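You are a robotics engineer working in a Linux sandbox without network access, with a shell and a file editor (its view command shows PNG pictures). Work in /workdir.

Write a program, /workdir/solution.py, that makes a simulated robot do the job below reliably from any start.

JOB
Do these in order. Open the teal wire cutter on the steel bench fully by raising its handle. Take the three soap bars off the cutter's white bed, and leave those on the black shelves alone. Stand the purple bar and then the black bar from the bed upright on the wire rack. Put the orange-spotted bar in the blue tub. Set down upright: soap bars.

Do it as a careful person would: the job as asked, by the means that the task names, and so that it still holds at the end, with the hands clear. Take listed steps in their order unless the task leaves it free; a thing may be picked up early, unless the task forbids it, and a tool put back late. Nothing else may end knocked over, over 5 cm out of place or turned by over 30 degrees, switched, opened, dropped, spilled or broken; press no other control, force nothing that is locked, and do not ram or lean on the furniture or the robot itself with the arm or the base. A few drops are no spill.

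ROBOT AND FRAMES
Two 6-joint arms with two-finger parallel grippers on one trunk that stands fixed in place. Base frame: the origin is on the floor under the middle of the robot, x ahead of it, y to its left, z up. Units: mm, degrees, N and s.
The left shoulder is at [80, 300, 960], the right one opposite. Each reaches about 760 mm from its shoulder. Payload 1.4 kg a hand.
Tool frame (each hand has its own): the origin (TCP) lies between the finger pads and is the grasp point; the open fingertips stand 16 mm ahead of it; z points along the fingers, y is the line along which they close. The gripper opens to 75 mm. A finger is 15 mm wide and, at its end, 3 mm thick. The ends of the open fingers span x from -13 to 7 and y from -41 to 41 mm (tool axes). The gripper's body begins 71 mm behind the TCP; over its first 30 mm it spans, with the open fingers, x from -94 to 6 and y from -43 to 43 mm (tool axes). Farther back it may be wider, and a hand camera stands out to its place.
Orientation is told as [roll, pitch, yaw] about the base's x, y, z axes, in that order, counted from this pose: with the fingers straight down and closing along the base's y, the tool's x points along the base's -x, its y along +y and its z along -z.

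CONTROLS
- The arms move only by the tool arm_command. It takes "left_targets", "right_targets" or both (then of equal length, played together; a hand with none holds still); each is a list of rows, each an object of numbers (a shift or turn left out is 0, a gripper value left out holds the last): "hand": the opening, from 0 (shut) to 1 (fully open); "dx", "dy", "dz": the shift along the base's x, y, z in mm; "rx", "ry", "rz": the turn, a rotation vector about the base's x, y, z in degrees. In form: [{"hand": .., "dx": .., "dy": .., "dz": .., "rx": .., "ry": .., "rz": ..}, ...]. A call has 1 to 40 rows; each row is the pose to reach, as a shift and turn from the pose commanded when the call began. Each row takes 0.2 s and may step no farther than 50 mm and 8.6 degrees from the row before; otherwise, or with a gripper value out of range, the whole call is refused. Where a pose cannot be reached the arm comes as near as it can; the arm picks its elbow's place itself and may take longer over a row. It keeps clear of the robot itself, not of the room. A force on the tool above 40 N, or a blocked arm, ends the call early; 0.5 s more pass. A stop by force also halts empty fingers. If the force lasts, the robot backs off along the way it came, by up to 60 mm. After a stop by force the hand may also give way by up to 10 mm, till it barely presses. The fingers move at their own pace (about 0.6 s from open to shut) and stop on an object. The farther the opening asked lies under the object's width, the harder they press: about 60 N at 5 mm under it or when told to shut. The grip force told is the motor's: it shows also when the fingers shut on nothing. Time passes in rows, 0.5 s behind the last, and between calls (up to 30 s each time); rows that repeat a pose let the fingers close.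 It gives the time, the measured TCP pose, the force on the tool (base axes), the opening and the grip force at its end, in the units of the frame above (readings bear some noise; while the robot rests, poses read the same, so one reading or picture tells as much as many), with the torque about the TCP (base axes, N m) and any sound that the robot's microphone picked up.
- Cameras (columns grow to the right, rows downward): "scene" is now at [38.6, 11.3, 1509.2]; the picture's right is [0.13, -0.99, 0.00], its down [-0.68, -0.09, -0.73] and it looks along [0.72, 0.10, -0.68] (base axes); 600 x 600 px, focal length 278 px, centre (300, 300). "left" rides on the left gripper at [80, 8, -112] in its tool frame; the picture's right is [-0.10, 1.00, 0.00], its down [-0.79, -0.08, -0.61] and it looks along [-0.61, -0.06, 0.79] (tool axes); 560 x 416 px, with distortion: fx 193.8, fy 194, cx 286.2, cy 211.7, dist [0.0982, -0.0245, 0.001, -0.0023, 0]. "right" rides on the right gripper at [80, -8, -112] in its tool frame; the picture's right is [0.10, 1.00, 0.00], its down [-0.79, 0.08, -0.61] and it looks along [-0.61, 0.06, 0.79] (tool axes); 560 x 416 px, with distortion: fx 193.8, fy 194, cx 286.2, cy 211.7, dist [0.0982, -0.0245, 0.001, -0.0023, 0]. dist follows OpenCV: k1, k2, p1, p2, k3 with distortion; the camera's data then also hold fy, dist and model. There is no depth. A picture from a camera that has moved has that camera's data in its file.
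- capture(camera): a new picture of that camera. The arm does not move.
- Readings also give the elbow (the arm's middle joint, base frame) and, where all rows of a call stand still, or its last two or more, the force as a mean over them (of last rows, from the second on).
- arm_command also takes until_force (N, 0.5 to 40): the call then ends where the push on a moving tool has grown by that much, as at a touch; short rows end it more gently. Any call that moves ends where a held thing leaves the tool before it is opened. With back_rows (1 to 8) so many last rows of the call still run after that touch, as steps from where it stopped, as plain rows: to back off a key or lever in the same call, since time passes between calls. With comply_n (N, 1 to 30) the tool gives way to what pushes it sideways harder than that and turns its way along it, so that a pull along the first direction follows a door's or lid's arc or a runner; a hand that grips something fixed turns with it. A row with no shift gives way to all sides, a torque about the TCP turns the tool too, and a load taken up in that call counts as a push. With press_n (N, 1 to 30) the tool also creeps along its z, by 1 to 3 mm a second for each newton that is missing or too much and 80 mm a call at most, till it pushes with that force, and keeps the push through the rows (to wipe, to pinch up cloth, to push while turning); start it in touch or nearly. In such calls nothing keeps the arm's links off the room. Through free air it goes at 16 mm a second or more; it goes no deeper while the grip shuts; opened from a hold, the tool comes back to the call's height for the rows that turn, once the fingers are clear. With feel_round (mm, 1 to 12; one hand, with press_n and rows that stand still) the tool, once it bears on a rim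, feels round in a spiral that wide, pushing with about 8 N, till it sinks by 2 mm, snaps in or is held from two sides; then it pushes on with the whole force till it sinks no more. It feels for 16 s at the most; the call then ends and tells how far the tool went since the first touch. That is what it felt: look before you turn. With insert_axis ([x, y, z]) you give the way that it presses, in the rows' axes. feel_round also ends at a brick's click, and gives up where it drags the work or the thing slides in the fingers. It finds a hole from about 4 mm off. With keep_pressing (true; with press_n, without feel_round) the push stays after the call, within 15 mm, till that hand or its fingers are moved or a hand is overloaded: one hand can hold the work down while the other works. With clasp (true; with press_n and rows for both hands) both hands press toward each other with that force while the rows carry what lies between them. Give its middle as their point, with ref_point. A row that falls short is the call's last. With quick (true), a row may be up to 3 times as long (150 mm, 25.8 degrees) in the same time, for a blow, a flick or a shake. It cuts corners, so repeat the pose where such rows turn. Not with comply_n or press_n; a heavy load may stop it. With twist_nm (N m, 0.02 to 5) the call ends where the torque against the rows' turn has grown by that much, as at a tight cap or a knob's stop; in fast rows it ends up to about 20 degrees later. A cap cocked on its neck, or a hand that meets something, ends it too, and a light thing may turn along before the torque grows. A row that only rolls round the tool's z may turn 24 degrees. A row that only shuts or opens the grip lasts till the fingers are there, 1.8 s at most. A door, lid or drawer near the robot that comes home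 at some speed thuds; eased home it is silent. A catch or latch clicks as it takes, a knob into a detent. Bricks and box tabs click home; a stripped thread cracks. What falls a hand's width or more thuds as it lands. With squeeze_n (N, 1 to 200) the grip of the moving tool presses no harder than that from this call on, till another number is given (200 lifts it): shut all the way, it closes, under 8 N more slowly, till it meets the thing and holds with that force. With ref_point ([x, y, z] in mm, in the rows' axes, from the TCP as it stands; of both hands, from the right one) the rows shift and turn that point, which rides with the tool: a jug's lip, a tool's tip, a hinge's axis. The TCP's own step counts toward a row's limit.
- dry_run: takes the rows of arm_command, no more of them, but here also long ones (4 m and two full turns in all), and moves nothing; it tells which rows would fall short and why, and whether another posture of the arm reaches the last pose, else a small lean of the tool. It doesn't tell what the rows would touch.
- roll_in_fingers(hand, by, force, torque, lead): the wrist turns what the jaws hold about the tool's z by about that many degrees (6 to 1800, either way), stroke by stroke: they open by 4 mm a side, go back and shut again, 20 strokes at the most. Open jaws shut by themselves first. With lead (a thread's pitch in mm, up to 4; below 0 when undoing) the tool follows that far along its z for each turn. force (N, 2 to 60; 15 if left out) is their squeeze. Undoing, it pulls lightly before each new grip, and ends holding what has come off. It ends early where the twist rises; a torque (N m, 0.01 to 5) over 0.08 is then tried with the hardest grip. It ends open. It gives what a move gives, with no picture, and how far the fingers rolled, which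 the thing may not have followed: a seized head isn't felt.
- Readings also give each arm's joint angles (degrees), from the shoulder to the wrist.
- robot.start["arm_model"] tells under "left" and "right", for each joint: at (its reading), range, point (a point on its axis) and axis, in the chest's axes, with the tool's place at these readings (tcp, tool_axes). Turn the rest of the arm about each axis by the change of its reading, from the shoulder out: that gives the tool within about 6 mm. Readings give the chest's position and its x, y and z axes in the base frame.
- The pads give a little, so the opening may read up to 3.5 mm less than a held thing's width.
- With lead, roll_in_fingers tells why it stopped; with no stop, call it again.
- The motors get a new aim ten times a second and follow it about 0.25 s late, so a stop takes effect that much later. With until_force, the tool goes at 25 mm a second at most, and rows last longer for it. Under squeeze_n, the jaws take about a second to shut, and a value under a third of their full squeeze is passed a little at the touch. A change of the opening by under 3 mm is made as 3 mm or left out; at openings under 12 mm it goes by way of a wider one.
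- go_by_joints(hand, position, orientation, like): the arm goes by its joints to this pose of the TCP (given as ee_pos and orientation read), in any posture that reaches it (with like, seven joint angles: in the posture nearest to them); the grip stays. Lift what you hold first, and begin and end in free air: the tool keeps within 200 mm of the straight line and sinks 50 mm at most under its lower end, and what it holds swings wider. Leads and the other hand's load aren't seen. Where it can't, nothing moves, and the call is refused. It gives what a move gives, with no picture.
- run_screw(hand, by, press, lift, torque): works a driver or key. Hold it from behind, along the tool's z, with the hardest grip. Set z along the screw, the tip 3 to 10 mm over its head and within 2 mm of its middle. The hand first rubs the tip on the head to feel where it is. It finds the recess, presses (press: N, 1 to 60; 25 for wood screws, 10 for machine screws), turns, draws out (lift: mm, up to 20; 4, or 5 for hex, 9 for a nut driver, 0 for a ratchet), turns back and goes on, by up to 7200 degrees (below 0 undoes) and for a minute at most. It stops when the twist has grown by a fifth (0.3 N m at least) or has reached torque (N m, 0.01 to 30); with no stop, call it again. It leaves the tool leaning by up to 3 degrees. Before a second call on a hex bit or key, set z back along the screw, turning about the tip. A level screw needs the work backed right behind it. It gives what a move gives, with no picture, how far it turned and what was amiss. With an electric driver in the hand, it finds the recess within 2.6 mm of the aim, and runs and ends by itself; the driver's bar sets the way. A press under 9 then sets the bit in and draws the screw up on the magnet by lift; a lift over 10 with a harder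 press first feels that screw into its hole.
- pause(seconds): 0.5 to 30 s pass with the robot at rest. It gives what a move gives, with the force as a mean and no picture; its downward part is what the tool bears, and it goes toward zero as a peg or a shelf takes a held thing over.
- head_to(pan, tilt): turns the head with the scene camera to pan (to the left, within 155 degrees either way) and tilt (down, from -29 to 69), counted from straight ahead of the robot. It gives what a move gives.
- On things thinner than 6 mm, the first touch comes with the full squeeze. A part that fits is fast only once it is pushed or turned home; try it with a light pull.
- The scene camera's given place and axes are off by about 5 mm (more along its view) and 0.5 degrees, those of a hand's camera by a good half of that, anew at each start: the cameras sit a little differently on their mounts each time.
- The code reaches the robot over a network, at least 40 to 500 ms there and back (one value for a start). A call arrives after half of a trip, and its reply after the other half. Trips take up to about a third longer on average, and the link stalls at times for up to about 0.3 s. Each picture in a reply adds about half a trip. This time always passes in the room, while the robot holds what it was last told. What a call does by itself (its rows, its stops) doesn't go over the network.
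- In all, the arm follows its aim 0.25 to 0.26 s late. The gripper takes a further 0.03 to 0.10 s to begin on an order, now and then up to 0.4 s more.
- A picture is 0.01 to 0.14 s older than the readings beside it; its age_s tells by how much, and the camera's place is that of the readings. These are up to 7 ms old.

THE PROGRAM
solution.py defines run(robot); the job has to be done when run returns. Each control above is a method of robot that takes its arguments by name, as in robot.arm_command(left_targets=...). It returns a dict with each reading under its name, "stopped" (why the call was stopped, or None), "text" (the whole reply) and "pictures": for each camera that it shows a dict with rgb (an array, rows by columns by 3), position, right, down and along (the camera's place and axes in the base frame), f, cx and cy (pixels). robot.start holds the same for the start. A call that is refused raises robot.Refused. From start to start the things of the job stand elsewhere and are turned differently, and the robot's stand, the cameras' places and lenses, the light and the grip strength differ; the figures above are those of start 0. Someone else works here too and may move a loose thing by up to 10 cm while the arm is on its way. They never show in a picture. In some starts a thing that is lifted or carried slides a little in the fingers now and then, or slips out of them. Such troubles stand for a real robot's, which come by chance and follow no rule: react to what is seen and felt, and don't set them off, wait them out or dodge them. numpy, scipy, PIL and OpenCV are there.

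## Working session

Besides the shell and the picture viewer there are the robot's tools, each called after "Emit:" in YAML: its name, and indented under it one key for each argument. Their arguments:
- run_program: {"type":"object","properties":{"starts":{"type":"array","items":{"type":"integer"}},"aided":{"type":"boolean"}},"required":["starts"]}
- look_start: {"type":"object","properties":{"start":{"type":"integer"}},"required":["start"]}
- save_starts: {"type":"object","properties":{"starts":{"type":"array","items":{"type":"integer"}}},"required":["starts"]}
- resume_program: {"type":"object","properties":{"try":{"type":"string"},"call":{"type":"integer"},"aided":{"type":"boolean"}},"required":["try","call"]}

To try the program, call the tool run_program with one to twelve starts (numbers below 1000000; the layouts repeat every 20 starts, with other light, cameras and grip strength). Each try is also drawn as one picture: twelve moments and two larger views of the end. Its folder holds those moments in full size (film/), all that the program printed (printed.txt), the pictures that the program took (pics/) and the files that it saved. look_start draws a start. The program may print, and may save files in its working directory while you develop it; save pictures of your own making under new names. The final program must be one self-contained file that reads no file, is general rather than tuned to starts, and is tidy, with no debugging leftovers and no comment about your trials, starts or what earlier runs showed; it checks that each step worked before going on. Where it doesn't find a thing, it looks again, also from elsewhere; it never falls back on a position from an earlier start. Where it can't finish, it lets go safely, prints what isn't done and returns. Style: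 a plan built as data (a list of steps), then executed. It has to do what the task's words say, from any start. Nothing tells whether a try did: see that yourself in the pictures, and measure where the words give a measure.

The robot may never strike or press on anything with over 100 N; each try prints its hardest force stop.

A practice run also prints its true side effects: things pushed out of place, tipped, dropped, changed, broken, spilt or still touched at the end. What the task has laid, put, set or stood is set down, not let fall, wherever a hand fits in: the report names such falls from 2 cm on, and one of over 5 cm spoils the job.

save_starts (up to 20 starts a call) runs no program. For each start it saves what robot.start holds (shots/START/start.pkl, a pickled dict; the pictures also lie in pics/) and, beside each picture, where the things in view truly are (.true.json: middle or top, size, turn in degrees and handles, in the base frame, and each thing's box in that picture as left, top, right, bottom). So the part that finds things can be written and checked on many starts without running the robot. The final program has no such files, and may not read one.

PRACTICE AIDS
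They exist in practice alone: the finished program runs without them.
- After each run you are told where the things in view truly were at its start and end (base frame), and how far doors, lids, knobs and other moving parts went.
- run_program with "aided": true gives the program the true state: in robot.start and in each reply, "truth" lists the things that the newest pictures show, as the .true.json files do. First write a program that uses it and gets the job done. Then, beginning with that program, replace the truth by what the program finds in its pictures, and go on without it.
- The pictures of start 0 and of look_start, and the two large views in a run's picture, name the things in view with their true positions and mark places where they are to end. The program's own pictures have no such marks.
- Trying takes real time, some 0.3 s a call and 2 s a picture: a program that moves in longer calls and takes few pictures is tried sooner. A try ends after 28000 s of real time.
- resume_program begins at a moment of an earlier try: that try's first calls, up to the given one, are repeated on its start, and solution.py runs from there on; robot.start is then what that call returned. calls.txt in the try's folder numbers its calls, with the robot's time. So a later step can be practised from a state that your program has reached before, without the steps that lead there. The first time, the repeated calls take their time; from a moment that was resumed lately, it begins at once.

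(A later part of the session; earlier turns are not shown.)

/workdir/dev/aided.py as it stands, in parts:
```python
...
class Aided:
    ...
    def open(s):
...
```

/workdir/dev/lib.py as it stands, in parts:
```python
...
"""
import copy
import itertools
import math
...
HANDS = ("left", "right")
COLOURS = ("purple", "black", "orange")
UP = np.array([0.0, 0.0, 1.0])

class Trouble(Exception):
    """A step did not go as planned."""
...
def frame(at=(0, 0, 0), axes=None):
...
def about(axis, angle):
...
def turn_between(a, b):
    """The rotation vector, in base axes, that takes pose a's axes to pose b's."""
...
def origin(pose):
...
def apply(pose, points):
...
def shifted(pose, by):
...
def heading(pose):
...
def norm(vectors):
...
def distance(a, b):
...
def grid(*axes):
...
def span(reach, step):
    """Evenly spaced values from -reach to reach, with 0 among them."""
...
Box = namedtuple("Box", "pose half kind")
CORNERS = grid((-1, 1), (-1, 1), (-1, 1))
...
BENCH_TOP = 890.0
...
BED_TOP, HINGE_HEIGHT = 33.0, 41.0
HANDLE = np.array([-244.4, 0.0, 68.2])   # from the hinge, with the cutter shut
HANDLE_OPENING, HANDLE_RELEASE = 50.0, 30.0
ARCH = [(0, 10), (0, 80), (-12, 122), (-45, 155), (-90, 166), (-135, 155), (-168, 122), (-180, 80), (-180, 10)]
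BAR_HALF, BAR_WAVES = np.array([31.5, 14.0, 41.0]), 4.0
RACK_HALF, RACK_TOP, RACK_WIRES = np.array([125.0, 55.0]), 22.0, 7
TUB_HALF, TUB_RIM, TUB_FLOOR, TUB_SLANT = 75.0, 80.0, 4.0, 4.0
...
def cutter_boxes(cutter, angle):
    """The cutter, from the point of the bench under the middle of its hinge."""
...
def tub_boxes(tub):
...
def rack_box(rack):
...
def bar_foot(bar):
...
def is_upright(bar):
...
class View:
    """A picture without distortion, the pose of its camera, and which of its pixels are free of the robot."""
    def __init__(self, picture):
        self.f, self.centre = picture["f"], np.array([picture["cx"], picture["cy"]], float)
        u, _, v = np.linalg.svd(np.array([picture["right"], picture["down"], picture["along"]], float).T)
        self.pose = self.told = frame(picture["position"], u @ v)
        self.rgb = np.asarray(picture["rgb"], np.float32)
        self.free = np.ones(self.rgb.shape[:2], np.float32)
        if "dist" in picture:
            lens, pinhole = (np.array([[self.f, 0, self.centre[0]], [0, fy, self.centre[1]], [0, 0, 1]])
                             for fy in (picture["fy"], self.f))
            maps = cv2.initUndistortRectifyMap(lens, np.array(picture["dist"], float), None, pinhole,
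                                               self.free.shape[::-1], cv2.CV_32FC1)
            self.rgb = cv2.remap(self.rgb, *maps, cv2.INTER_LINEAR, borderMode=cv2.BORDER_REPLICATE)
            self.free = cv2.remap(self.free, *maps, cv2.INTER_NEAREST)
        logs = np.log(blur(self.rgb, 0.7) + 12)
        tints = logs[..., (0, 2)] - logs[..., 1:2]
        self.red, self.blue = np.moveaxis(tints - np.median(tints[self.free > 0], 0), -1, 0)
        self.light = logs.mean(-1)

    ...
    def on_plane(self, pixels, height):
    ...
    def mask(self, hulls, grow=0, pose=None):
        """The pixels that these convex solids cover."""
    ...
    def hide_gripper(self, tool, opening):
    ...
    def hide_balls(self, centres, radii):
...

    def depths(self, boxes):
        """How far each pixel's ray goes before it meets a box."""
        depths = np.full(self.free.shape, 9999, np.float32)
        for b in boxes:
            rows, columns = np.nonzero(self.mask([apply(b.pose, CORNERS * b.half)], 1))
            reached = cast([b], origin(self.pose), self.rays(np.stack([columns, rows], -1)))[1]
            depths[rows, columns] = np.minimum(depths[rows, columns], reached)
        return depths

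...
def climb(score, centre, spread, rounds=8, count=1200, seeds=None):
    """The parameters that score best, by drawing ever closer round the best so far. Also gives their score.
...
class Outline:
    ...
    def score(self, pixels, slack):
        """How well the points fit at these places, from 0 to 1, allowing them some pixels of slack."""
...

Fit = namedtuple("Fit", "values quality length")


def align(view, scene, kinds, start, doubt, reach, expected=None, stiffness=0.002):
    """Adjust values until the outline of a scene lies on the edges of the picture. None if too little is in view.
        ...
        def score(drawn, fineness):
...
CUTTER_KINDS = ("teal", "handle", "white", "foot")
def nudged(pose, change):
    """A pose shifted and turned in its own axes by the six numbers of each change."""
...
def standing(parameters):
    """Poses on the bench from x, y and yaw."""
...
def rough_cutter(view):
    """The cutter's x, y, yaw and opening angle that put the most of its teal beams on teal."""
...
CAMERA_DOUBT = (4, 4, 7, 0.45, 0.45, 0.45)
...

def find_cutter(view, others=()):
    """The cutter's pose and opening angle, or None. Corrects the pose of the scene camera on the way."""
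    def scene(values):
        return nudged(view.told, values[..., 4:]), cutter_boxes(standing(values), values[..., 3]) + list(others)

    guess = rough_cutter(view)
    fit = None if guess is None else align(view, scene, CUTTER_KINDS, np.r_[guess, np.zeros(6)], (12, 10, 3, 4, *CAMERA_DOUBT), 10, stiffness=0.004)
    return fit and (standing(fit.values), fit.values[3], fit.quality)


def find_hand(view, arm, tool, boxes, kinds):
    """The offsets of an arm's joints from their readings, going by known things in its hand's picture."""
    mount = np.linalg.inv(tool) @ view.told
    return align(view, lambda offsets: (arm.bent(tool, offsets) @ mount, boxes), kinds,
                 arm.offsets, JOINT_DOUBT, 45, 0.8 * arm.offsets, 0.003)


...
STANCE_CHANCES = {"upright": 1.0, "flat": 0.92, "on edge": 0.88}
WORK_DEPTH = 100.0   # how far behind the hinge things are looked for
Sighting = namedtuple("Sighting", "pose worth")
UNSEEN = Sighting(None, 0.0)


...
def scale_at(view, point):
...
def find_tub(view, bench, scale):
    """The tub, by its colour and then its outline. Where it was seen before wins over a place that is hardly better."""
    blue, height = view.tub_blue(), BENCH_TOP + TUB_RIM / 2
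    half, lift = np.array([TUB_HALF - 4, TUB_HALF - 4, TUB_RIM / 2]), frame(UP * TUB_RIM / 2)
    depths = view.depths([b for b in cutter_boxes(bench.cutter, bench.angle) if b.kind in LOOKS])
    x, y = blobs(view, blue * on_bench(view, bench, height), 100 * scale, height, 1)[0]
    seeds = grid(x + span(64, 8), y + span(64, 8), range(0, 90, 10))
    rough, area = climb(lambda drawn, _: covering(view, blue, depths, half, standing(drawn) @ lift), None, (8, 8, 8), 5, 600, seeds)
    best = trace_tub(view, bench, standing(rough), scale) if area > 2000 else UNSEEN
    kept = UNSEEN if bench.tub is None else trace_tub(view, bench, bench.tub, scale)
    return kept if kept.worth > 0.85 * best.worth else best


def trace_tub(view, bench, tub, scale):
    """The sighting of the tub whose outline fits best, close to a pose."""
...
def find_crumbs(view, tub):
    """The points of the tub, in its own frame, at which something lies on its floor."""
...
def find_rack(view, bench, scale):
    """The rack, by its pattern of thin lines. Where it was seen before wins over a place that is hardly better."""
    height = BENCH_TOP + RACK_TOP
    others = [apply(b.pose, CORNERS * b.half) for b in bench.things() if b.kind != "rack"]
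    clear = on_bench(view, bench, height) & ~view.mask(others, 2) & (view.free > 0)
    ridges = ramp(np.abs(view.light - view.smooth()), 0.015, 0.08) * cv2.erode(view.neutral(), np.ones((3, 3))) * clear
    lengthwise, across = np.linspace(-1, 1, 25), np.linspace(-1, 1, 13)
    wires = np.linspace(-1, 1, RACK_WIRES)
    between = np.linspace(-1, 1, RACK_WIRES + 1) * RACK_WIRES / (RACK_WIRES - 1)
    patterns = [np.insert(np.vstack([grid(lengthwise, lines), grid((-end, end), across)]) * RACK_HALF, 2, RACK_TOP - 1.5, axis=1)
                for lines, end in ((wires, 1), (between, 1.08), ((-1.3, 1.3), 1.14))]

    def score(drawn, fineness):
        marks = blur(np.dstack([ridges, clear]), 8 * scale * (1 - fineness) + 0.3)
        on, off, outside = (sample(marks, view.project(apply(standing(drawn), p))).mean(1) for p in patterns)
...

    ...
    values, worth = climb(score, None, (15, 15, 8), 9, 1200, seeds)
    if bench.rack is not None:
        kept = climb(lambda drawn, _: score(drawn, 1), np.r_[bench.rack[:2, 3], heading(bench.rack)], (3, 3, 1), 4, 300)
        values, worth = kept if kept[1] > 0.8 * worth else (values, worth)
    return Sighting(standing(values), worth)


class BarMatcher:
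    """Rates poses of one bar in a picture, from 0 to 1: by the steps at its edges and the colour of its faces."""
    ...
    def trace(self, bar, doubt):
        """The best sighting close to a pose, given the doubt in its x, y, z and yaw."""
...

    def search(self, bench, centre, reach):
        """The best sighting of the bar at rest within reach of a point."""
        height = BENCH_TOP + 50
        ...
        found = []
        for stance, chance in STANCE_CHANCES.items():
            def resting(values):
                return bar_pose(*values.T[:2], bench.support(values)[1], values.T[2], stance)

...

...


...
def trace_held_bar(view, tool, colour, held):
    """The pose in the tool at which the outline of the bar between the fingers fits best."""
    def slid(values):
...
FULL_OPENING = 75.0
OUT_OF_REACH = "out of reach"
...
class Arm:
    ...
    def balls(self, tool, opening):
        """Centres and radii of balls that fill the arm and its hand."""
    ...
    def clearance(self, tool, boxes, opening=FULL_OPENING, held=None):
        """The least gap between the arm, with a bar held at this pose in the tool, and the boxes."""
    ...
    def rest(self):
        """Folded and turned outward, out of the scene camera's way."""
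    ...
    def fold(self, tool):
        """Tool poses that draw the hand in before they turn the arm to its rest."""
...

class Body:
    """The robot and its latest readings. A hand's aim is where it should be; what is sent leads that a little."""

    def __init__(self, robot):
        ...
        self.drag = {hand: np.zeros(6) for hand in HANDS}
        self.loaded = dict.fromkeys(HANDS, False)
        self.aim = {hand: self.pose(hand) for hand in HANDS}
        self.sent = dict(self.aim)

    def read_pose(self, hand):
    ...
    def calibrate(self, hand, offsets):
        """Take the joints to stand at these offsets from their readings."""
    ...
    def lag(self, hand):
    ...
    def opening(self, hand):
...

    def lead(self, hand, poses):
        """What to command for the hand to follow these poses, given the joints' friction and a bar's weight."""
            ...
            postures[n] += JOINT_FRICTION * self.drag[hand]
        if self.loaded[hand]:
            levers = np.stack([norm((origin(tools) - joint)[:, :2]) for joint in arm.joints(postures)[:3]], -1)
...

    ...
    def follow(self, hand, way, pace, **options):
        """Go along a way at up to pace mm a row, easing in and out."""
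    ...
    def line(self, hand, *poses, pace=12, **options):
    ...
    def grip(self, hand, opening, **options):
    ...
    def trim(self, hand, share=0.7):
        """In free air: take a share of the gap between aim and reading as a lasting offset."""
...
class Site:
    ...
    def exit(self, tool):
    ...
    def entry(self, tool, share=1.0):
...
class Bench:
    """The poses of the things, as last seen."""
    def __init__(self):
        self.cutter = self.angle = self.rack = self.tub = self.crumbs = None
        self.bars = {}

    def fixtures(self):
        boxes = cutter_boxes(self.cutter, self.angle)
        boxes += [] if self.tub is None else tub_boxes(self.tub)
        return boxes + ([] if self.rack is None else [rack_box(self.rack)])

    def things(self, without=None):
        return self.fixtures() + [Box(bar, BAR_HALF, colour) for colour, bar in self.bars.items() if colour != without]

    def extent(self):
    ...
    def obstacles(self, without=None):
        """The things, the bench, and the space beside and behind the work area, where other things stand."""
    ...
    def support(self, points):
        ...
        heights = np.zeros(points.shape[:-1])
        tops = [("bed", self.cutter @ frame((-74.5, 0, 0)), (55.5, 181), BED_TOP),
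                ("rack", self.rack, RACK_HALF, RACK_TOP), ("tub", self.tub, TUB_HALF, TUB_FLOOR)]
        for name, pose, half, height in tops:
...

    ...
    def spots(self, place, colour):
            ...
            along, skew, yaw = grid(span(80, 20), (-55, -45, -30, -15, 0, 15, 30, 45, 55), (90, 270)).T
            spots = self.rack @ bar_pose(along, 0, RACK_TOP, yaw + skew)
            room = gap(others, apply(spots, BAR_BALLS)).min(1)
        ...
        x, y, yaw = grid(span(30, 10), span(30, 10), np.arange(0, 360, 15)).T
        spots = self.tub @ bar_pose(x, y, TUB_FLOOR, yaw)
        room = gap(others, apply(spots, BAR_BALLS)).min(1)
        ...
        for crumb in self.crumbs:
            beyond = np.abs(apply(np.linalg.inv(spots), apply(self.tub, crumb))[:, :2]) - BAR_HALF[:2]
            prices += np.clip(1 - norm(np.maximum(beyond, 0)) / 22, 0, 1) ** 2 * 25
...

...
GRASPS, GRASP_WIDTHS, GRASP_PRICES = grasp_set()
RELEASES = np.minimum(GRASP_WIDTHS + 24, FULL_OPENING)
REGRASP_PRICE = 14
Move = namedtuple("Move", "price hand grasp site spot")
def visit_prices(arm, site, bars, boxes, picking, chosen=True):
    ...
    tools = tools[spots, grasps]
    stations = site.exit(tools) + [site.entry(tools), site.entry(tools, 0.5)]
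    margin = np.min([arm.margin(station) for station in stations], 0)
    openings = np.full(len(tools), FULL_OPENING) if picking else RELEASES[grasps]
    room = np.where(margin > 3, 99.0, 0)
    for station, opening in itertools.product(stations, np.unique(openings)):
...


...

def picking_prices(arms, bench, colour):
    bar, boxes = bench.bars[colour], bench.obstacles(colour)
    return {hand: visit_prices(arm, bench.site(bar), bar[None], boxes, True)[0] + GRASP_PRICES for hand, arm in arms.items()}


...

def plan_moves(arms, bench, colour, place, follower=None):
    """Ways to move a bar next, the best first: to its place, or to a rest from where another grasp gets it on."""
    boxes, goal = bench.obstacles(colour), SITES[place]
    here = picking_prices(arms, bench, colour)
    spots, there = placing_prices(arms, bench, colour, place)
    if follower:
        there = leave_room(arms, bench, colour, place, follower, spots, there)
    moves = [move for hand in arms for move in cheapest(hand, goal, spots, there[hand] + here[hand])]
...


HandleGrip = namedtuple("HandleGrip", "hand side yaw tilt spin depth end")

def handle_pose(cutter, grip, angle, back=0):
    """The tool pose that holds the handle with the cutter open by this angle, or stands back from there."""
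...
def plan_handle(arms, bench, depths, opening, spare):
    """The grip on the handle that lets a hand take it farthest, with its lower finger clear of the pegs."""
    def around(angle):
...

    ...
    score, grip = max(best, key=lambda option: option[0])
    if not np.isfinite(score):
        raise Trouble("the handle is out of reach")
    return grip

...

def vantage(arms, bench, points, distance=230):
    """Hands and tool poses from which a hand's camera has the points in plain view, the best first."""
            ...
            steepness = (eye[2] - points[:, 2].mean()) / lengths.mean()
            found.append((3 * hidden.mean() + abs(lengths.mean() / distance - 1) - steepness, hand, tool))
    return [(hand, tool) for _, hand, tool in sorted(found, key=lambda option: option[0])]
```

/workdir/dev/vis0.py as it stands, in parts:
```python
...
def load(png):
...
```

```bash
cd /workdir; cat > src/e_eyes.py <<'E'


# ---------------------------------------------------------------- looking

def alike(a, b, apart, turned):
    """Whether two poses of a box-like thing, either of which may be None, are much the same."""
    if a is None or b is None:
        return a is b
    return distance(a, b) < apart and np.abs(np.diag(a[:3, :3].T @ b[:3, :3])).min() > math.cos(math.radians(turned))


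def facing_as(pose, before, step):
    """Among the poses that look the same, being turned about their z by steps, the closest to an earlier one."""
    if before is None:
        return pose
    poses = pose @ about("z", np.arange(0, 360, step))
    return poses[norm(turn_between(before, poses)).argmin()]


class Eyes:
    """Keeps what is known of the bench up to date, and corrects the hands' poses by their own cameras."""

    def __init__(self, robot, body, bench):
        self.robot, self.body, self.bench = robot, body, bench
        self.head = robot.start["head pan, tilt"]
        self.mounting = np.eye(4)   # how the scene camera sits, against what is told of it
        self.last_seen = {}         # the point at which each bar was last seen or felt
        self.verdicts = {}          # the pose that the scene camera last gave for each bar

    def picture(self, camera):
        return View(self.robot.capture(camera=camera)["pictures"][camera])

    def turn_head(self, by):
        self.robot.head_to(pan=self.head[0] + by, tilt=self.head[1])

    def scene_view(self):
        body, view = self.body, self.picture("scene")
        view.pose = view.told @ self.mounting
        for hand, arm in body.arms.items():
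            view.hide_balls(*arm.balls(body.pose(hand), body.opening(hand)))
        if body.hold:
            view.hide_box(body.pose(body.hold.hand) @ body.hold.pose, BAR_HALF + 5)
        return view

    def hand_view(self, hand, landmarks=COLOURS, ignoring=None):
        """A hand's picture. Corrects the hand's pose by the cutter and the other landmarks in it."""
        body, view, tool = self.body, self.picture(hand), self.body.read_pose(hand)
        view.hide_gripper(tool, body.opening(hand))
        if body.hold and body.hold.hand == hand:
            body.hold = self.checked_hold(view, tool)
            view.hide_box(tool @ body.hold.pose, BAR_HALF + 3)
        fit = find_hand(view, body.arms[hand], tool, self.bench.things(ignoring), CUTTER_KINDS + landmarks)
        if fit and fit.length > 500 and fit.quality > 0.33:
            body.calibrate(hand, fit.values)
        view.pose = body.pose(hand) @ np.linalg.inv(tool) @ view.told
        return view

    def checked_hold(self, view, tool):
        """The hold, with the bar's new pose in it if the bar has slid."""
        hold = self.body.hold
        seen = trace_held_bar(view, tool, hold.colour, hold.pose)
        return hold._replace(pose=seen.pose) if seen.worth > 0.45 and not alike(seen.pose, hold.pose, 8, 7) else hold

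    # ---- from afar

    def survey(self, names=("tub", "rack") + COLOURS):
        view = self.scene_view()
        if self.sight_cutter(view):
            for name in names:
                self.sight(name, view)

    def sight_cutter(self, view):
        """Find the cutter and how far it is open. While it stands still, it fixes the scene camera's pose."""
        bench = self.bench
        seen, angle = find_cutter(view)
        if seen.worth > 0.3:
            if not alike(seen.pose, bench.cutter, 25, 4):
                bench.cutter = seen.pose
            bench.angle = angle
            self.mounting = np.linalg.inv(view.told) @ bench.cutter @ np.linalg.inv(seen.pose) @ view.pose
        view.pose = view.told @ self.mounting
        return bench.cutter is not None

    def sight(self, name, view):
        if name in COLOURS:
            self.sight_bar(name, view)
        elif name in PLACES:
            seen = self.place_in(name, view)
            if seen is not None:
                self.bench.places[name] = seen

    def place_in(self, name, view):
        """The pose at which a view shows the rack or the tub, or None."""
        find, least, symmetry = {"rack": (find_rack, 0.2, 180), "tub": (find_tub, 0.3, 90)}[name]
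        seen = find(view, self.bench, scale_at(view, view.on_plane(view.centre, BENCH_TOP) if view.close else origin(self.bench.cutter)))
        return facing_as(seen.pose, self.bench.places.get(name), symmetry) if seen.worth > least else None

    def has_moved(self, name):
        """Whether the rack or the tub is no longer where it was seen."""
        seen = self.place_in(name, self.scene_view())
        return seen is not None and not alike(seen, self.bench.places[name], 22, 12)

    def sight_bar(self, colour, view):
        """Look for a bar. A verdict that only repeats the last one does not overrule what a hand has found since."""
        bench = self.bench
        if self.body.hold and self.body.hold.colour == colour:
            return
        centre = self.last_seen.get(colour, apply(bench.cutter, BED_MIDDLE))
        matcher = BarMatcher(view, colour, bench.things(colour), centre)
        seen = matcher.search(bench, centre, 250, colour in self.last_seen)
        if colour in bench.bars:
            kept = matcher.trace(bench.bars[colour], (4, 4, 0.5, 4))
            seen = kept if kept.worth > 0.88 * seen.worth else seen
        if seen.worth < 0.33:
            seen = matcher.search(bench, centre, 600, True)
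        verdict = seen.pose if seen.worth > 0.33 else None
        if colour not in self.verdicts or not alike(verdict, self.verdicts[colour], 8, 20):
            self.verdicts[colour] = verdict
            self.note(colour, verdict)

    def note(self, colour, bar):
        if bar is None:
            self.bench.bars.pop(colour, None)
        else:
            self.bench.bars[colour], self.last_seen[colour] = bar, origin(bar)

    def lose(self, colour, near):
        """Forget a bar's pose, but for a point to look round."""
        self.bench.bars.pop(colour, None)
        self.verdicts.pop(colour, None)
        self.last_seen[colour] = near

    # ---- from close by

    def bar_ahead(self, hand, colour):
        """The pose of a bar that should be in front of a hand, or None."""
        bench, bar = self.bench, self.bench.bars[colour]
        view = self.hand_view(hand, ignoring=colour)
        matcher = BarMatcher(view, colour, bench.things(colour), origin(bar))
        seen = matcher.trace(bar, (7, 9, 2.5, 3))
        if seen.worth > 0.5:
            return shifted(seen.pose, UP * (bar_foot(bar) - bar_foot(seen.pose)) * 0.5)
        seen = matcher.search(bench, origin(bar), 150, True)
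        return facing_as(seen.pose, bar, 180) if seen.worth > 0.45 else None

    def tub_ahead(self, hand):
        """Correct a hand's and the tub's pose by the hand's camera. Returns the view, or None if no tub is there."""
        view, tub = self.hand_view(hand, ("tub",)), self.bench.places["tub"]
        seen = trace_tub(view, self.bench, tub, scale_at(view, origin(tub)))
        if seen.worth < 0.35:
            return None
        self.bench.places["tub"] = seen.pose
        return view
E
cat > src/f_job.py <<'E'


# ---------------------------------------------------------------- the job

ATTEMPTS = 8


class Job:
    """The moves that the steps of the plan are made of."""

    def __init__(self, robot):
        self.body, self.bench = Body(robot), Bench()
        self.eyes = Eyes(robot, self.body, self.bench)
        self.doubted = {}
        self.pushes = 0

    # ---- getting about

    def begin(self):
        for hand, arm in self.body.arms.items():
            self.body.line(hand, shifted(self.body.aim[hand], (-25, 0, 130)), pace=30)
            self.body.follow(hand, arm.fold(self.body.aim[hand]), 38)
        self.eyes.survey()

    def route(self, hand, goal):
        body = self.body
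        held = body.hold.pose if body.holds(hand) else None
        return body.arms[hand].route(body.aim[hand], goal, self.bench.obstacles(), max(body.opening(hand), 30), held)

    def travel(self, hand, goal):
        way = self.route(hand, goal)
        if way is None:
            raise Trouble(f"no free way for the {hand} hand")
        self.check(hand, self.body.follow(hand, way, 28 if self.body.holds(hand) else 38))
        self.body.trim(hand)

    def reach(self, hand, *poses, pace=14):
        self.check(hand, self.body.line(hand, *poses, pace=pace))

    def check(self, hand, cut):
        """Make sure that a move ran its course, and that the hand still has what it held."""
        body, hold = self.body, self.body.hold
        if body.holds(hand) and (body.opening(hand) < hold.width - 8 or "left the tool" in (cut or "")):
            body.hold = None
            self.eyes.lose(hold.colour, origin(body.pose(hand)))
            raise Trouble(f"the {hold.colour} bar slipped from the fingers")
        if cut and cut != OUT_OF_REACH:
            raise Trouble(f"the {hand} hand was stopped: {cut}")

    def park(self, hand):
        """Back an empty hand away from whatever it is near, and fold the arm."""
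        body, arm = self.body, self.body.arms[hand]
        for _ in range(4):
            here = body.aim[hand]
            if distance(here, arm.rest()) < 60:
                break
            exits = [here, here @ frame((0, 0, -60)), shifted(here, 60 * UP), shifted(here, 60 * UP) @ frame((0, 0, -60))]
            room = [arm.clearance(pose, self.bench.obstacles(), body.opening(hand)) - 100 * (arm.margin(pose) < -3) for pose in exits]
            way = self.route(hand, arm.rest()) if room[0] > 8 else None
            if way is None:
                body.line(hand, exits[1 + np.argmax(room[1:])])
                way = self.route(hand, arm.rest())
            if way is not None and not body.follow(hand, way, 38):
                body.trim(hand)
        if body.opening(hand) < FULL_OPENING - 2:
            body.grip(hand, FULL_OPENING)

    def stand_back_and_look(self):
        for hand in HANDS:
            if not self.body.holds(hand):
                self.park(hand)
        self.eyes.survey()

    def knows(self, name):
        held = [self.body.hold.colour] if self.body.hold else []
        return self.bench.cutter is not None and name in ["cutter", *self.bench.places, *self.bench.bars, *held]

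    def search(self, name):
        """Look for a thing with the head turned to either side, then with the hands' cameras from over the bench."""
        bench, eyes = self.bench, self.eyes
        for pan in (25, -25, 0):
            eyes.turn_head(pan)
            if not self.knows(name):
                eyes.survey([name])
        if bench.cutter is None:
            raise Trouble("the cutter is not in sight")
        middles = apply(bench.cutter, grid((-180,), (0, -250, 250, -500, 500), (0,)))
        first = eyes.last_seen.get(name, middles[0])
        for x, y, _ in [first, *sorted(middles, key=lambda middle: norm(middle - first))]:
            if self.knows(name):
                return
            for hand, pose in vantage(self.body.arms, bench, grid(x + span(60, 60), y + span(60, 60), (BENCH_TOP + 30,)), 300)[:1]:
                self.travel(hand, pose)
                eyes.verdicts.pop(name, None)
                eyes.sight(name, eyes.hand_view(hand))
                self.park(hand)

    # ---- the cutter

    def cutter_is_open(self):
        return self.bench.cutter is not None and self.bench.angle > (81 if self.pushes < 3 else 73)

    def open_cutter(self):
        """Swing the handle up in a pinch; where the arm is too short for all of that, push it on with the fingertips."""
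        pinch = plan_handle(self.body.arms, self.bench, (3, -4), HANDLE_OPENING, 6) if self.bench.angle < 65 else None
        if pinch:
            return self.swing_handle(pinch)
        self.pushes += 1
        push = plan_handle(self.body.arms, self.bench, (-24,), PUSHING_OPENING, 1.5)
        if push is None:
            raise Trouble("the handle is out of reach")
        self.approach_handle(push, PUSHING_OPENING, (50, 20))
        self.raise_handle(push)
        self.leave_handle(push)

    def swing_handle(self, grip):
        body, hand = self.body, grip.hand
        self.approach_handle(grip, HANDLE_OPENING, (70, 35))
        self.reach(hand, handle_pose(self.bench.cutter, grip, self.bench.angle), pace=12)
        body.grip(hand, 0)
        pinched = 12 < body.opening(hand) < 26
        if pinched:
            self.raise_handle(grip)
        body.grip(hand, HANDLE_RELEASE if pinched else HANDLE_OPENING)
        self.leave_handle(grip)
        if not pinched:
            raise Trouble("the fingers did not close on the handle")

    def approach_handle(self, grip, opening, stand_offs):
        self.body.grip(grip.hand, opening)
        for back in stand_offs:
            self.travel(grip.hand, handle_pose(self.bench.cutter, grip, self.bench.angle, back))
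            self.eyes.hand_view(grip.hand)

    def raise_handle(self, grip):
        bench = self.bench
        arc = [handle_pose(bench.cutter, grip, angle) for angle in np.linspace(bench.angle, grip.end, 8)]
        self.body.line(grip.hand, *arc, pace=10)
        bench.angle = np.interp(np.argmin([distance(pose, self.body.aim[grip.hand]) for pose in arc]), (0, 7), (bench.angle, grip.end))

    def leave_handle(self, grip):
        self.body.line(grip.hand, shifted(handle_pose(self.bench.cutter, grip, self.bench.angle, 60), 6 * UP), pace=16)

    # ---- the bars

    def bar_is_placed(self, colour, place):
        bar = self.bench.bars.get(colour)
        return bar is not None and is_upright(bar) and self.bench.site(bar).name == place

    def move_bar(self, colour, place, follower=None):
        """One pick and set-down: to the bar's place if an arm can, else to a rest on the bench."""
        if place == "tub" and self.bench.crumbs is None:
            self.look_into_tub()
        move = self.choose_move(colour, place, follower)
        if self.body.hold is None:
            self.pick(colour, move)
        print(f"the {move.hand} hand takes the {colour} bar to the {move.site.name}")
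        self.set_down(colour, move)

    def choose_move(self, colour, place, follower):
        """The best move for which there are free ways to the bar and on to its spot."""
        body, bench = self.body, self.bench
        for move in plan_moves(body.arms, bench, colour, place, follower, body.hold):
            grasp = GRASPS[move.grasp]
            over_spot = move.site.exit(move.spot @ grasp)[-1]
            if body.hold:
                free = self.route(move.hand, over_spot) is not None
            else:
                site, tool = bench.site(bench.bars[colour]), bench.bars[colour] @ grasp
                carry = partial(body.arms[move.hand].route, site.exit(tool)[-1], over_spot, bench.obstacles(colour), 30, np.linalg.inv(grasp))
                free = self.route(move.hand, site.entry(tool)) is not None and carry() is not None
            if free:
                return move
        raise Trouble(f"no way to move the {colour} bar")

    def pick(self, colour, move):
        body, bench, hand, grasp = self.body, self.bench, move.hand, GRASPS[move.grasp]
        site = bench.site(bench.bars[colour])
        self.travel(hand, site.entry(bench.bars[colour] @ grasp))
        for share in (0.45, 0):
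            self.home_in(hand, colour)
            self.reach(hand, site.entry(bench.bars[colour] @ grasp, share))
        bar = bench.bars[colour]
        tool, site = bar @ grasp, bench.site(bar)
        if distance(body.pose(hand), tool) < 15:
            body.grip(hand, 0)
        self.eyes.lose(colour, origin(bar))
        if abs(body.opening(hand) - GRASP_WIDTHS[move.grasp]) > 5:
            body.grip(hand, FULL_OPENING)
            body.line(hand, site.entry(tool))
            raise Trouble(f"the fingers did not close on the {colour} bar")
        body.hold = Hold(hand, colour, np.linalg.inv(grasp), GRASP_WIDTHS[move.grasp], False)
        for pose in site.exit(tool)[1:]:
            self.reach(hand, pose, pace=12)
            body.trim(hand)

    def home_in(self, hand, colour):
        """Correct the hand's and the bar's pose by the hand's camera. A bar that it misses is looked for once more."""
        bar, seen = self.bench.bars[colour], self.eyes.bar_ahead(hand, colour)
        if seen is not None:
            self.eyes.note(colour, seen)
            if not alike(seen, bar, 20, 15):
                raise Trouble(f"the {colour} bar is not where it was seen")
        elif not alike(self.doubted.get(colour), bar, 8, 20):
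            self.doubted[colour] = bar
            raise Trouble(f"the hand's camera does not show the {colour} bar")

    def set_down(self, colour, move):
        body, hand, site = self.body, move.hand, move.site
        self.travel(hand, site.exit(move.spot @ np.linalg.inv(body.hold.pose))[-1])
        spot = self.confirm_spot(move)
        tool = spot @ np.linalg.inv(body.hold.pose)
        if min(body.arms[hand].margin(pose) for pose in site.exit(tool)) < -2:
            raise Trouble(f"the spot for the {colour} bar is out of reach")
        self.reach(hand, site.exit(tool)[-1], shifted(tool, 14 * UP))
        if body.lag(hand)[2] > 12:
            self.reach(hand, site.exit(tool)[-1])
            raise Trouble(f"something is in the way of the {colour} bar")
        self.touch_down(hand, 40)
        self.release(hand)
        self.eyes.note(colour, spot)
        body.line(hand, site.exit(tool)[1], pace=14)
        seen = self.eyes.bar_ahead(hand, colour)
        if seen is not None:
            self.eyes.note(colour, seen)

    def confirm_spot(self, move):
        """Look once more from over the spot, which goes along with the rack or the tub. Returns its pose."""
        name, places = move.site.name, self.bench.places
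        if name in places and self.eyes.has_moved(name):
            raise Trouble(f"the {name} is not where it was seen")
        if name != "tub":
            self.eyes.hand_view(move.hand)
            return move.spot
        within = np.linalg.inv(places[name]) @ move.spot
        self.eyes.tub_ahead(move.hand)
        return places[name] @ within

    def touch_down(self, hand, depth):
        """Lower the held bar until the hand stays behind its aim, since something bears the bar."""
        body = self.body
        start, free = body.aim[hand], body.lag(hand)[2]
        for drop in range(12, depth + 1, 5):
            self.reach(hand, shifted(start, -drop * UP), pace=5)
            if body.lag(hand)[2] > free + 4:
                return

    def release(self, hand):
        """Ease off, so that the hand does not sink once it is open, and let go."""
        body, hold = self.body, self.body.hold
        body.hold = hold._replace(borne=True)
        self.reach(hand, shifted(body.aim[hand], max(body.lag(hand)[2], 0) * UP))
        body.grip(hand, min(hold.width + RELEASE_GAP, FULL_OPENING))
        body.hold = None

    def look_into_tub(self):
        """Note what lies on the tub's floor, for the bar to stand clear of it."""
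        floor = apply(self.bench.places["tub"], grid((-50, 50), (-50, 50), (TUB_FLOOR,)))
        views = [(hand, pose) for hand, pose in vantage(self.body.arms, self.bench, floor)[:5] if self.route(hand, pose) is not None]
        self.bench.crumbs = []
        for hand, pose in views[:1]:
            self.travel(hand, pose)
            view = self.eyes.tub_ahead(hand)
            if view is not None:
                self.bench.crumbs = find_crumbs(view, self.bench.places["tub"])
            self.stand_back_and_look()

    def finish(self):
        """Put down a bar that is still in a hand, and leave both hands clear."""
        hold = self.body.hold
        if hold:
            with contextlib.suppress(Trouble):
                self.touch_down(hold.hand, round(bar_foot(self.body.pose(hold.hand) @ hold.pose) - BENCH_TOP) + 25)
                self.release(hold.hand)
        for hand in HANDS if self.bench.cutter is not None else ():
            self.park(hand)


def bar_step(words, colour, place, follower=None):
    return Step(words, (place, colour), partial(Job.bar_is_placed, colour=colour, place=place),
                partial(Job.move_bar, colour=colour, place=place, follower=follower))


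Step = namedtuple("Step", "words needs is_done attempt")
PLAN = [
    Step("open the cutter", ("cutter",), Job.cutter_is_open, Job.open_cutter),
    bar_step("stand the purple bar on the rack", "purple", "rack", follower="black"),
    bar_step("stand the black bar on the rack", "black", "rack"),
    bar_step("stand the orange-spotted bar in the tub", "orange", "tub"),
]


def execute(job, plan):
    """Attempt the first step that does not hold, look again, and so on. Returns the steps left undone."""
    attempts = Counter()
    while True:
        undone = [step for step in plan if not step.is_done(job)]
        if not undone:
            return []
        step = undone[0]
        attempts[step.words] += 1
        if attempts[step.words] > ATTEMPTS:
            return undone
        missing = [name for name in step.needs if not job.knows(name)]
        try:
            job.search(missing[0]) if missing else step.attempt(job)
        except (Trouble, job.body.robot.Refused) as trouble:
            print(f"{step.words}: {trouble}")
        job.stand_back_and_look()


def run(robot):
    job = Job(robot)
    try:
        job.begin()
        for step in execute(job, PLAN):
            print("not done:", step.words)
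    finally:
        job.finish()
E
python3 - <<'E'
import re
def sub(path, old, new, n=1):
    s=open(path).read(); assert s.count(old)==n,(path,old[:50],s.count(old)); open(path,'w').write(s.replace(old,new))
sub('src/a_geom.py','import copy\n','import contextlib\nimport copy\n')
sub('src/a_geom.py','COLOURS = ("purple", "black", "orange")\n','COLOURS, PLACES = ("purple", "black", "orange"), ("tub", "rack")\n')
sub('src/a_geom.py','HANDLE_OPENING, HANDLE_RELEASE = 50.0, 30.0\n','BED_MIDDLE, BED_HALF = np.array([-74.5, 0.0, BED_TOP]), np.array([55.5, 181.0])\n')
# views
sub('src/b_view.py','''        if "dist" in picture:
''','''        self.close = "dist" in picture
        if self.close:
''')
sub('src/b_view.py','''    def depths(self, boxes):''','''    def hide_box(self, pose, half):
        self.free[self.mask([apply(pose, CORNERS * half)], 2)] = 0

    def depths(self, boxes):''')
s=open('src/b_view.py').read()
a=s.index('def find_cutter('); b=s.index('def find_hand(')
s=s[:a]+'''def find_cutter(view):
    """A sighting of the cutter, and its opening angle. Corrects the pose of the scene camera on the way."""
    def scene(values):
        return nudged(view.told, values[..., 4:]), cutter_boxes(standing(values), values[..., 3])

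    guess = rough_cutter(view)
    fit = None if guess is None else align(view, scene, CUTTER_KINDS, np.r_[guess, np.zeros(6)], (12, 10, 3, 4, *CAMERA_DOUBT), 10, stiffness=0.004)
    return (Sighting(standing(fit.values), fit.quality), fit.values[3]) if fit else (UNSEEN, None)


'''+s[b:]
s=s.replace('''Fit = namedtuple("Fit", "values quality length")
''','''Fit = namedtuple("Fit", "values quality length")
Sighting = namedtuple("Sighting", "pose worth")
UNSEEN = Sighting(None, 0.0)
''')
open('src/b_view.py','w').write(s)
sub('src/b_wfind.py','''Sighting = namedtuple("Sighting", "pose worth")
UNSEEN = Sighting(None, 0.0)
''','')
sub('src/b_wfind.py','''    kept = UNSEEN if bench.tub is None else trace_tub(view, bench, bench.tub, scale)''','''    kept = trace_tub(view, bench, bench.places["tub"], scale) if "tub" in bench.places else UNSEEN''')
sub('src/b_wfind.py','''    if bench.rack is not None:
        kept = climb(lambda drawn, _: score(drawn, 1), np.r_[bench.rack[:2, 3], heading(bench.rack)], (3, 3, 1), 4, 300)''','''    if "rack" in bench.places:
        rack = bench.places["rack"]
        kept = climb(lambda drawn, _: score(drawn, 1), np.r_[rack[:2, 3], heading(rack)], (3, 3, 1), 4, 300)''')
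sub('src/b_wfind.py','''    def search(self, bench, centre, reach):
        """The best sighting of the bar at rest within reach of a point."""''','''    def search(self, bench, centre, reach, may_lie):
        """The best sighting of the bar at rest within reach of a point."""''')
sub('src/b_wfind.py','''        for stance, chance in STANCE_CHANCES.items():
''','''        for stance, chance in STANCE_CHANCES.items() if may_lie else [("upright", 1)]:
''')
# arms
sub('src/c_arm.py','''class Body:''','''Hold = namedtuple("Hold", "hand colour pose width borne")   # a bar in the fingers, with its pose in the tool


class Body:''')
sub('src/c_arm.py','''        self.loaded = dict.fromkeys(HANDS, False)
''','''        self.hold = None
''')
sub('src/c_arm.py','''        if self.loaded[hand]:''','''        if self.holds(hand) and not self.hold.borne:''')
sub('src/c_arm.py','''    def lead(self, hand, poses):''','''    def holds(self, hand):
        return self.hold is not None and self.hold.hand == hand

    def lead(self, hand, poses):''')
# plan
P='src/d_plan.py'
sub(P,'''        self.cutter = self.angle = self.rack = self.tub = self.crumbs = None
        self.bars = {}

    def fixtures(self):
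        boxes = cutter_boxes(self.cutter, self.angle)
        boxes += [] if self.tub is None else tub_boxes(self.tub)
        return boxes + ([] if self.rack is None else [rack_box(self.rack)])

    def things(self, without=None):
        return self.fixtures() + [Box(bar, BAR_HALF, colour) for colour, bar in self.bars.items() if colour != without]
''','''        self.cutter = self.angle = None
        self.places, self.bars = {}, {}
        self.crumbs = None   # in the tub's frame

    def things(self, without=None):
        boxes = cutter_boxes(self.cutter, self.angle)
        for name, pose in self.places.items():
            boxes += tub_boxes(pose) if name == "tub" else [rack_box(pose)]
        return boxes + [Box(bar, BAR_HALF, colour) for colour, bar in self.bars.items() if colour != without]
''')
sub(P,'''        tops = [("bed", self.cutter @ frame((-74.5, 0, 0)), (55.5, 181), BED_TOP),
                ("rack", self.rack, RACK_HALF, RACK_TOP), ("tub", self.tub, TUB_HALF, TUB_FLOOR)]''','''        tops = [("bed", self.cutter @ frame(BED_MIDDLE), BED_HALF, BED_TOP),
                ("rack", self.places.get("rack"), RACK_HALF, RACK_TOP), ("tub", self.places.get("tub"), TUB_HALF, TUB_FLOOR)]''')
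sub(P,'spots = self.rack @ bar_pose','spots = self.places[place] @ bar_pose')
sub(P,'spots = self.tub @ bar_pose','spots = self.places[place] @ bar_pose')
sub(P,'apply(self.tub, crumb)','apply(self.places[place], crumb)')
sub(P,'''RELEASES = np.minimum(GRASP_WIDTHS + 24, FULL_OPENING)
''','''RELEASE_GAP = 24.0
''')
sub(P,'''    stations = site.exit(tools) + [site.entry(tools), site.entry(tools, 0.5)]
    margin = np.min([arm.margin(station) for station in stations], 0)
    openings = np.full(len(tools), FULL_OPENING) if picking else RELEASES[grasps]
''','''    stations = site.exit(tools) + ([site.entry(tools), site.entry(tools, 0.5)] if picking else [shifted(tools, site.lift / 3)])
    margin = np.min([arm.margin(station) for station in stations], 0)
    openings = np.minimum(GRASP_WIDTHS[grasps] + (FULL_OPENING if picking else RELEASE_GAP), FULL_OPENING)
''')
sub(P,'''def picking_prices(arms, bench, colour):
    bar, boxes''','''def picking_prices(arms, bench, colour, hold=None):
    """For each hand, what each grasp of a bar costs. Of a bar that is held already, only that grasp is to be had."""
    if hold:
        tool = np.linalg.inv(hold.pose)
        nearest = np.argmin(norm(turn_between(tool, GRASPS)) + distance(tool, GRASPS))
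        return {hand: np.where((np.arange(len(GRASPS)) == nearest) & (hand == hold.hand), 0, np.inf) for hand in arms}
    bar, boxes''')
sub(P,'def plan_moves(arms, bench, colour, place, follower=None):','def plan_moves(arms, bench, colour, place, follower=None, hold=None):')
sub(P,'    here = picking_prices(arms, bench, colour)\n    spots','    here = picking_prices(arms, bench, colour, hold)\n    spots')
sub(P,'    if follower:\n','    if follower in bench.bars:\n')
sub(P,'''HandleGrip = namedtuple(''','''HANDLE_OPENING, HANDLE_RELEASE, PUSHING_OPENING = 50.0, 30.0, 11.0
HandleGrip = namedtuple(''')
sub(P,'''    if not np.isfinite(score):
        raise Trouble("the handle is out of reach")
    return grip''','''    return grip if np.isfinite(score) else None''')
sub(P,'with its lower finger clear of the pegs."""','with its lower finger clear of the pegs, or None."""')
sub(P,'def vantage(arms, bench, points, distance=230):','def vantage(arms, bench, points, away=230):')
sub(P,'lengths.mean() / distance - 1','lengths.mean() / away - 1')
E
cat > dev/spy.py <<'E'


# ======== development only
import pickle, time
NAMES = {"purple": "lavender soap bar", "black": "charcoal soap bar", "orange": "orange-spotted soap bar", "rack": "wire drying rack", "tub": "scrap tub"}
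class Spy:
    T = {}; log = []; out = []
def _note(r):
    for t in r.get('truth', ()):
        if 'centre' not in t and 'top' in t: t = dict(t, centre=[*t['top'][:2], 901.0])
        if 'centre' in t and 'crumb' not in t['name'] and 'peg' not in t['name']: Spy.T[t['name']] = t
def _picture(s, cam):
    import sys
    old = dict(Spy.T); r = s.robot.capture(camera=cam); _note(r); f = sys._getframe(2); tag = f.f_code.co_name
    if tag in ('bar_ahead', 'tub_ahead'): tag = f.f_back.f_code.co_name
    hold = s.body.hold
    for k, v in Spy.T.items():
        if k in old and 'handle' not in k and not (hold and k == NAMES[hold.colour]) and norm(np.array(v['centre']) - old[k]['centre']) > 9 and not (tag == 'set_down' and 'bar' in k):
            print('  MOVED', k, old[k]['centre'], v['centre'], v.get('yaw'), v.get('tilt'), tag, len(Spy.log))
    Spy.log.append(dict(cam=cam, tag=tag, pic=r['pictures'][cam], T=dict(Spy.T), seen=[t['name'] for t in r.get('truth', ())],
        reading={k: v for k, v in s.body.reading.items() if k not in ('pictures', 'truth', 'text')}, carry=hold and hold.colour, hold=hold and tuple(hold),
        offsets={h: s.body.arms[h].offsets for h in HANDS}, aim=dict(s.body.aim), bars=dict(s.bench.bars), places=dict(s.bench.places), cutter=s.bench.cutter, angle=s.bench.angle,
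        mounting=s.mounting, last_seen=dict(s.last_seen)))
    return View(r['pictures'][cam])
Eyes.picture = _picture
def _err(bench, name, pose):
    t = Spy.T.get(NAMES[name]); h = Spy.T.get('soap cutter handle')
    if t is None or h is None: return None
    if pose is None: return f'{name} NONE'
    p = frame((*h['pivot'][:2], BENCH_TOP)) @ np.linalg.inv(bench.cutter) @ pose; d = origin(p) - t['centre']
    per = {'tub': 90}.get(name, 180); a = (heading(p) - t['yaw'] - 90 * (name in COLOURS) + per / 2) % per - per / 2
    if name in COLOURS and (t['tilt'] > 12 or not is_upright(p)): return f"{name} {d.round()} tilt {t['tilt']} believed z {p[:3, 2].round(1)}"
    if norm(d[:2]) > 7 or abs(a) > 10: return f'{name} {d[:2].round()} {a:.0f}'
_survey = Eyes.survey
def _spy_survey(s, *a):
    _survey(s, *a); b = s.bench; h = Spy.T.get('soap cutter handle')
    if h is None or b.cutter is None: return
    E = [_err(b, n, {**b.places, **b.bars}.get(n)) for n in NAMES if not (s.body.hold and s.body.hold.colour == n)]
    if abs(b.angle - h['now']) > 2.5 or 51 < h['now'] < 85: E.append(f"angle {b.angle:.1f} true {h['now']}")
    if any(E): print('  survey', len(Spy.log) - 1, '|'.join(e for e in E if e))
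Eyes.survey = _spy_survey
_ahead = Eyes.bar_ahead
def _spy_ahead(s, hand, colour):
    p = _ahead(s, hand, colour); e = _err(s.bench, colour, p)
    if e: print('  ahead', len(Spy.log) - 1, e)
    return p
Eyes.bar_ahead = _spy_ahead
_hold = Eyes.checked_hold
def _spy_hold(s, view, tool):
    h = _hold(s, view, tool)
    if h is not s.body.hold: print('  slid', (origin(h.pose) - origin(s.body.hold.pose)).round(), turn_between(s.body.hold.pose, h.pose).round(), 'true tilt', Spy.T.get(NAMES[h.colour], {}).get('tilt'))
    return h
Eyes.checked_hold = _spy_hold
_touch = Job.touch_down
def _spy_touch(s, hand, depth):
    z = s.body.aim[hand][2, 3]; l = s.body.lag(hand)[2]; _touch(s, hand, depth); s.eyes.picture(hand); t = Spy.T.get(NAMES[s.body.hold.colour])
    if t: Spy.out = f"  down {z - s.body.aim[hand][2, 3]:.0f} lag {l:.0f}>{s.body.lag(hand)[2]:.0f} foot {t['foot_top_z'][0] - 890:.0f} tilt {t['tilt']}"
Job.touch_down = _spy_touch
_set = Job.set_down
def _spy_set(s, colour, move):
    _set(s, colour, move); t = Spy.T.get(NAMES[colour]); h = Spy.T.get('soap cutter handle')
    if t: print(Spy.out, 'off', (np.array(t['centre'][:2]) - h['pivot'][:2] - apply(np.linalg.inv(s.bench.cutter), origin(move.spot))[:2]).round(), 'price %.0f' % move.price, 'tilt', t['tilt'])
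Job.set_down = _spy_set
_run = run
def run(robot):
    try: _run(robot)
    finally: pickle.dump(Spy.log, open('log.pkl', 'wb'))
E
cat > build.sh <<'E'
cd /workdir
cat src/a_geom.py src/b_view.py src/b_wfind.py src/c_arm.py src/d_plan.py src/e_eyes.py src/f_job.py > dev/lib.py
case $1 in
 spy) cat dev/lib.py dev/spy.py $2 > solution.py;;
 final) cp dev/lib.py solution.py;;
esac
E
sh build.sh spy; python3 -c "
import pickle,sys; sys.path.insert(0,'.'); import solution
s=pickle.load(open('shots/0/start.pkl','rb')); print([k for k in s]); print(s['head pan, tilt'])"; python3 -m pyflakes solution.py 2>&1 | head
```

```text
['stopped', 'text', 'clock', 'left_ee_pos', 'left_orientation', 'left_wrist_force', 'left_wrist_torque', 'left_grip_width', 'left_finger_force', 'left_joint angles', 'left_elbow', 'right_ee_pos', 'right_orientation', 'right_wrist_force', 'right_wrist_torque', 'right_grip_width', 'right_finger_force', 'right_joint angles', 'right_elbow', 'chest position', 'chest axes', 'head pan, tilt', 'pictures', 'arm_model']
[7.6, 43.2]
python3.13: No module named pyflakes
```

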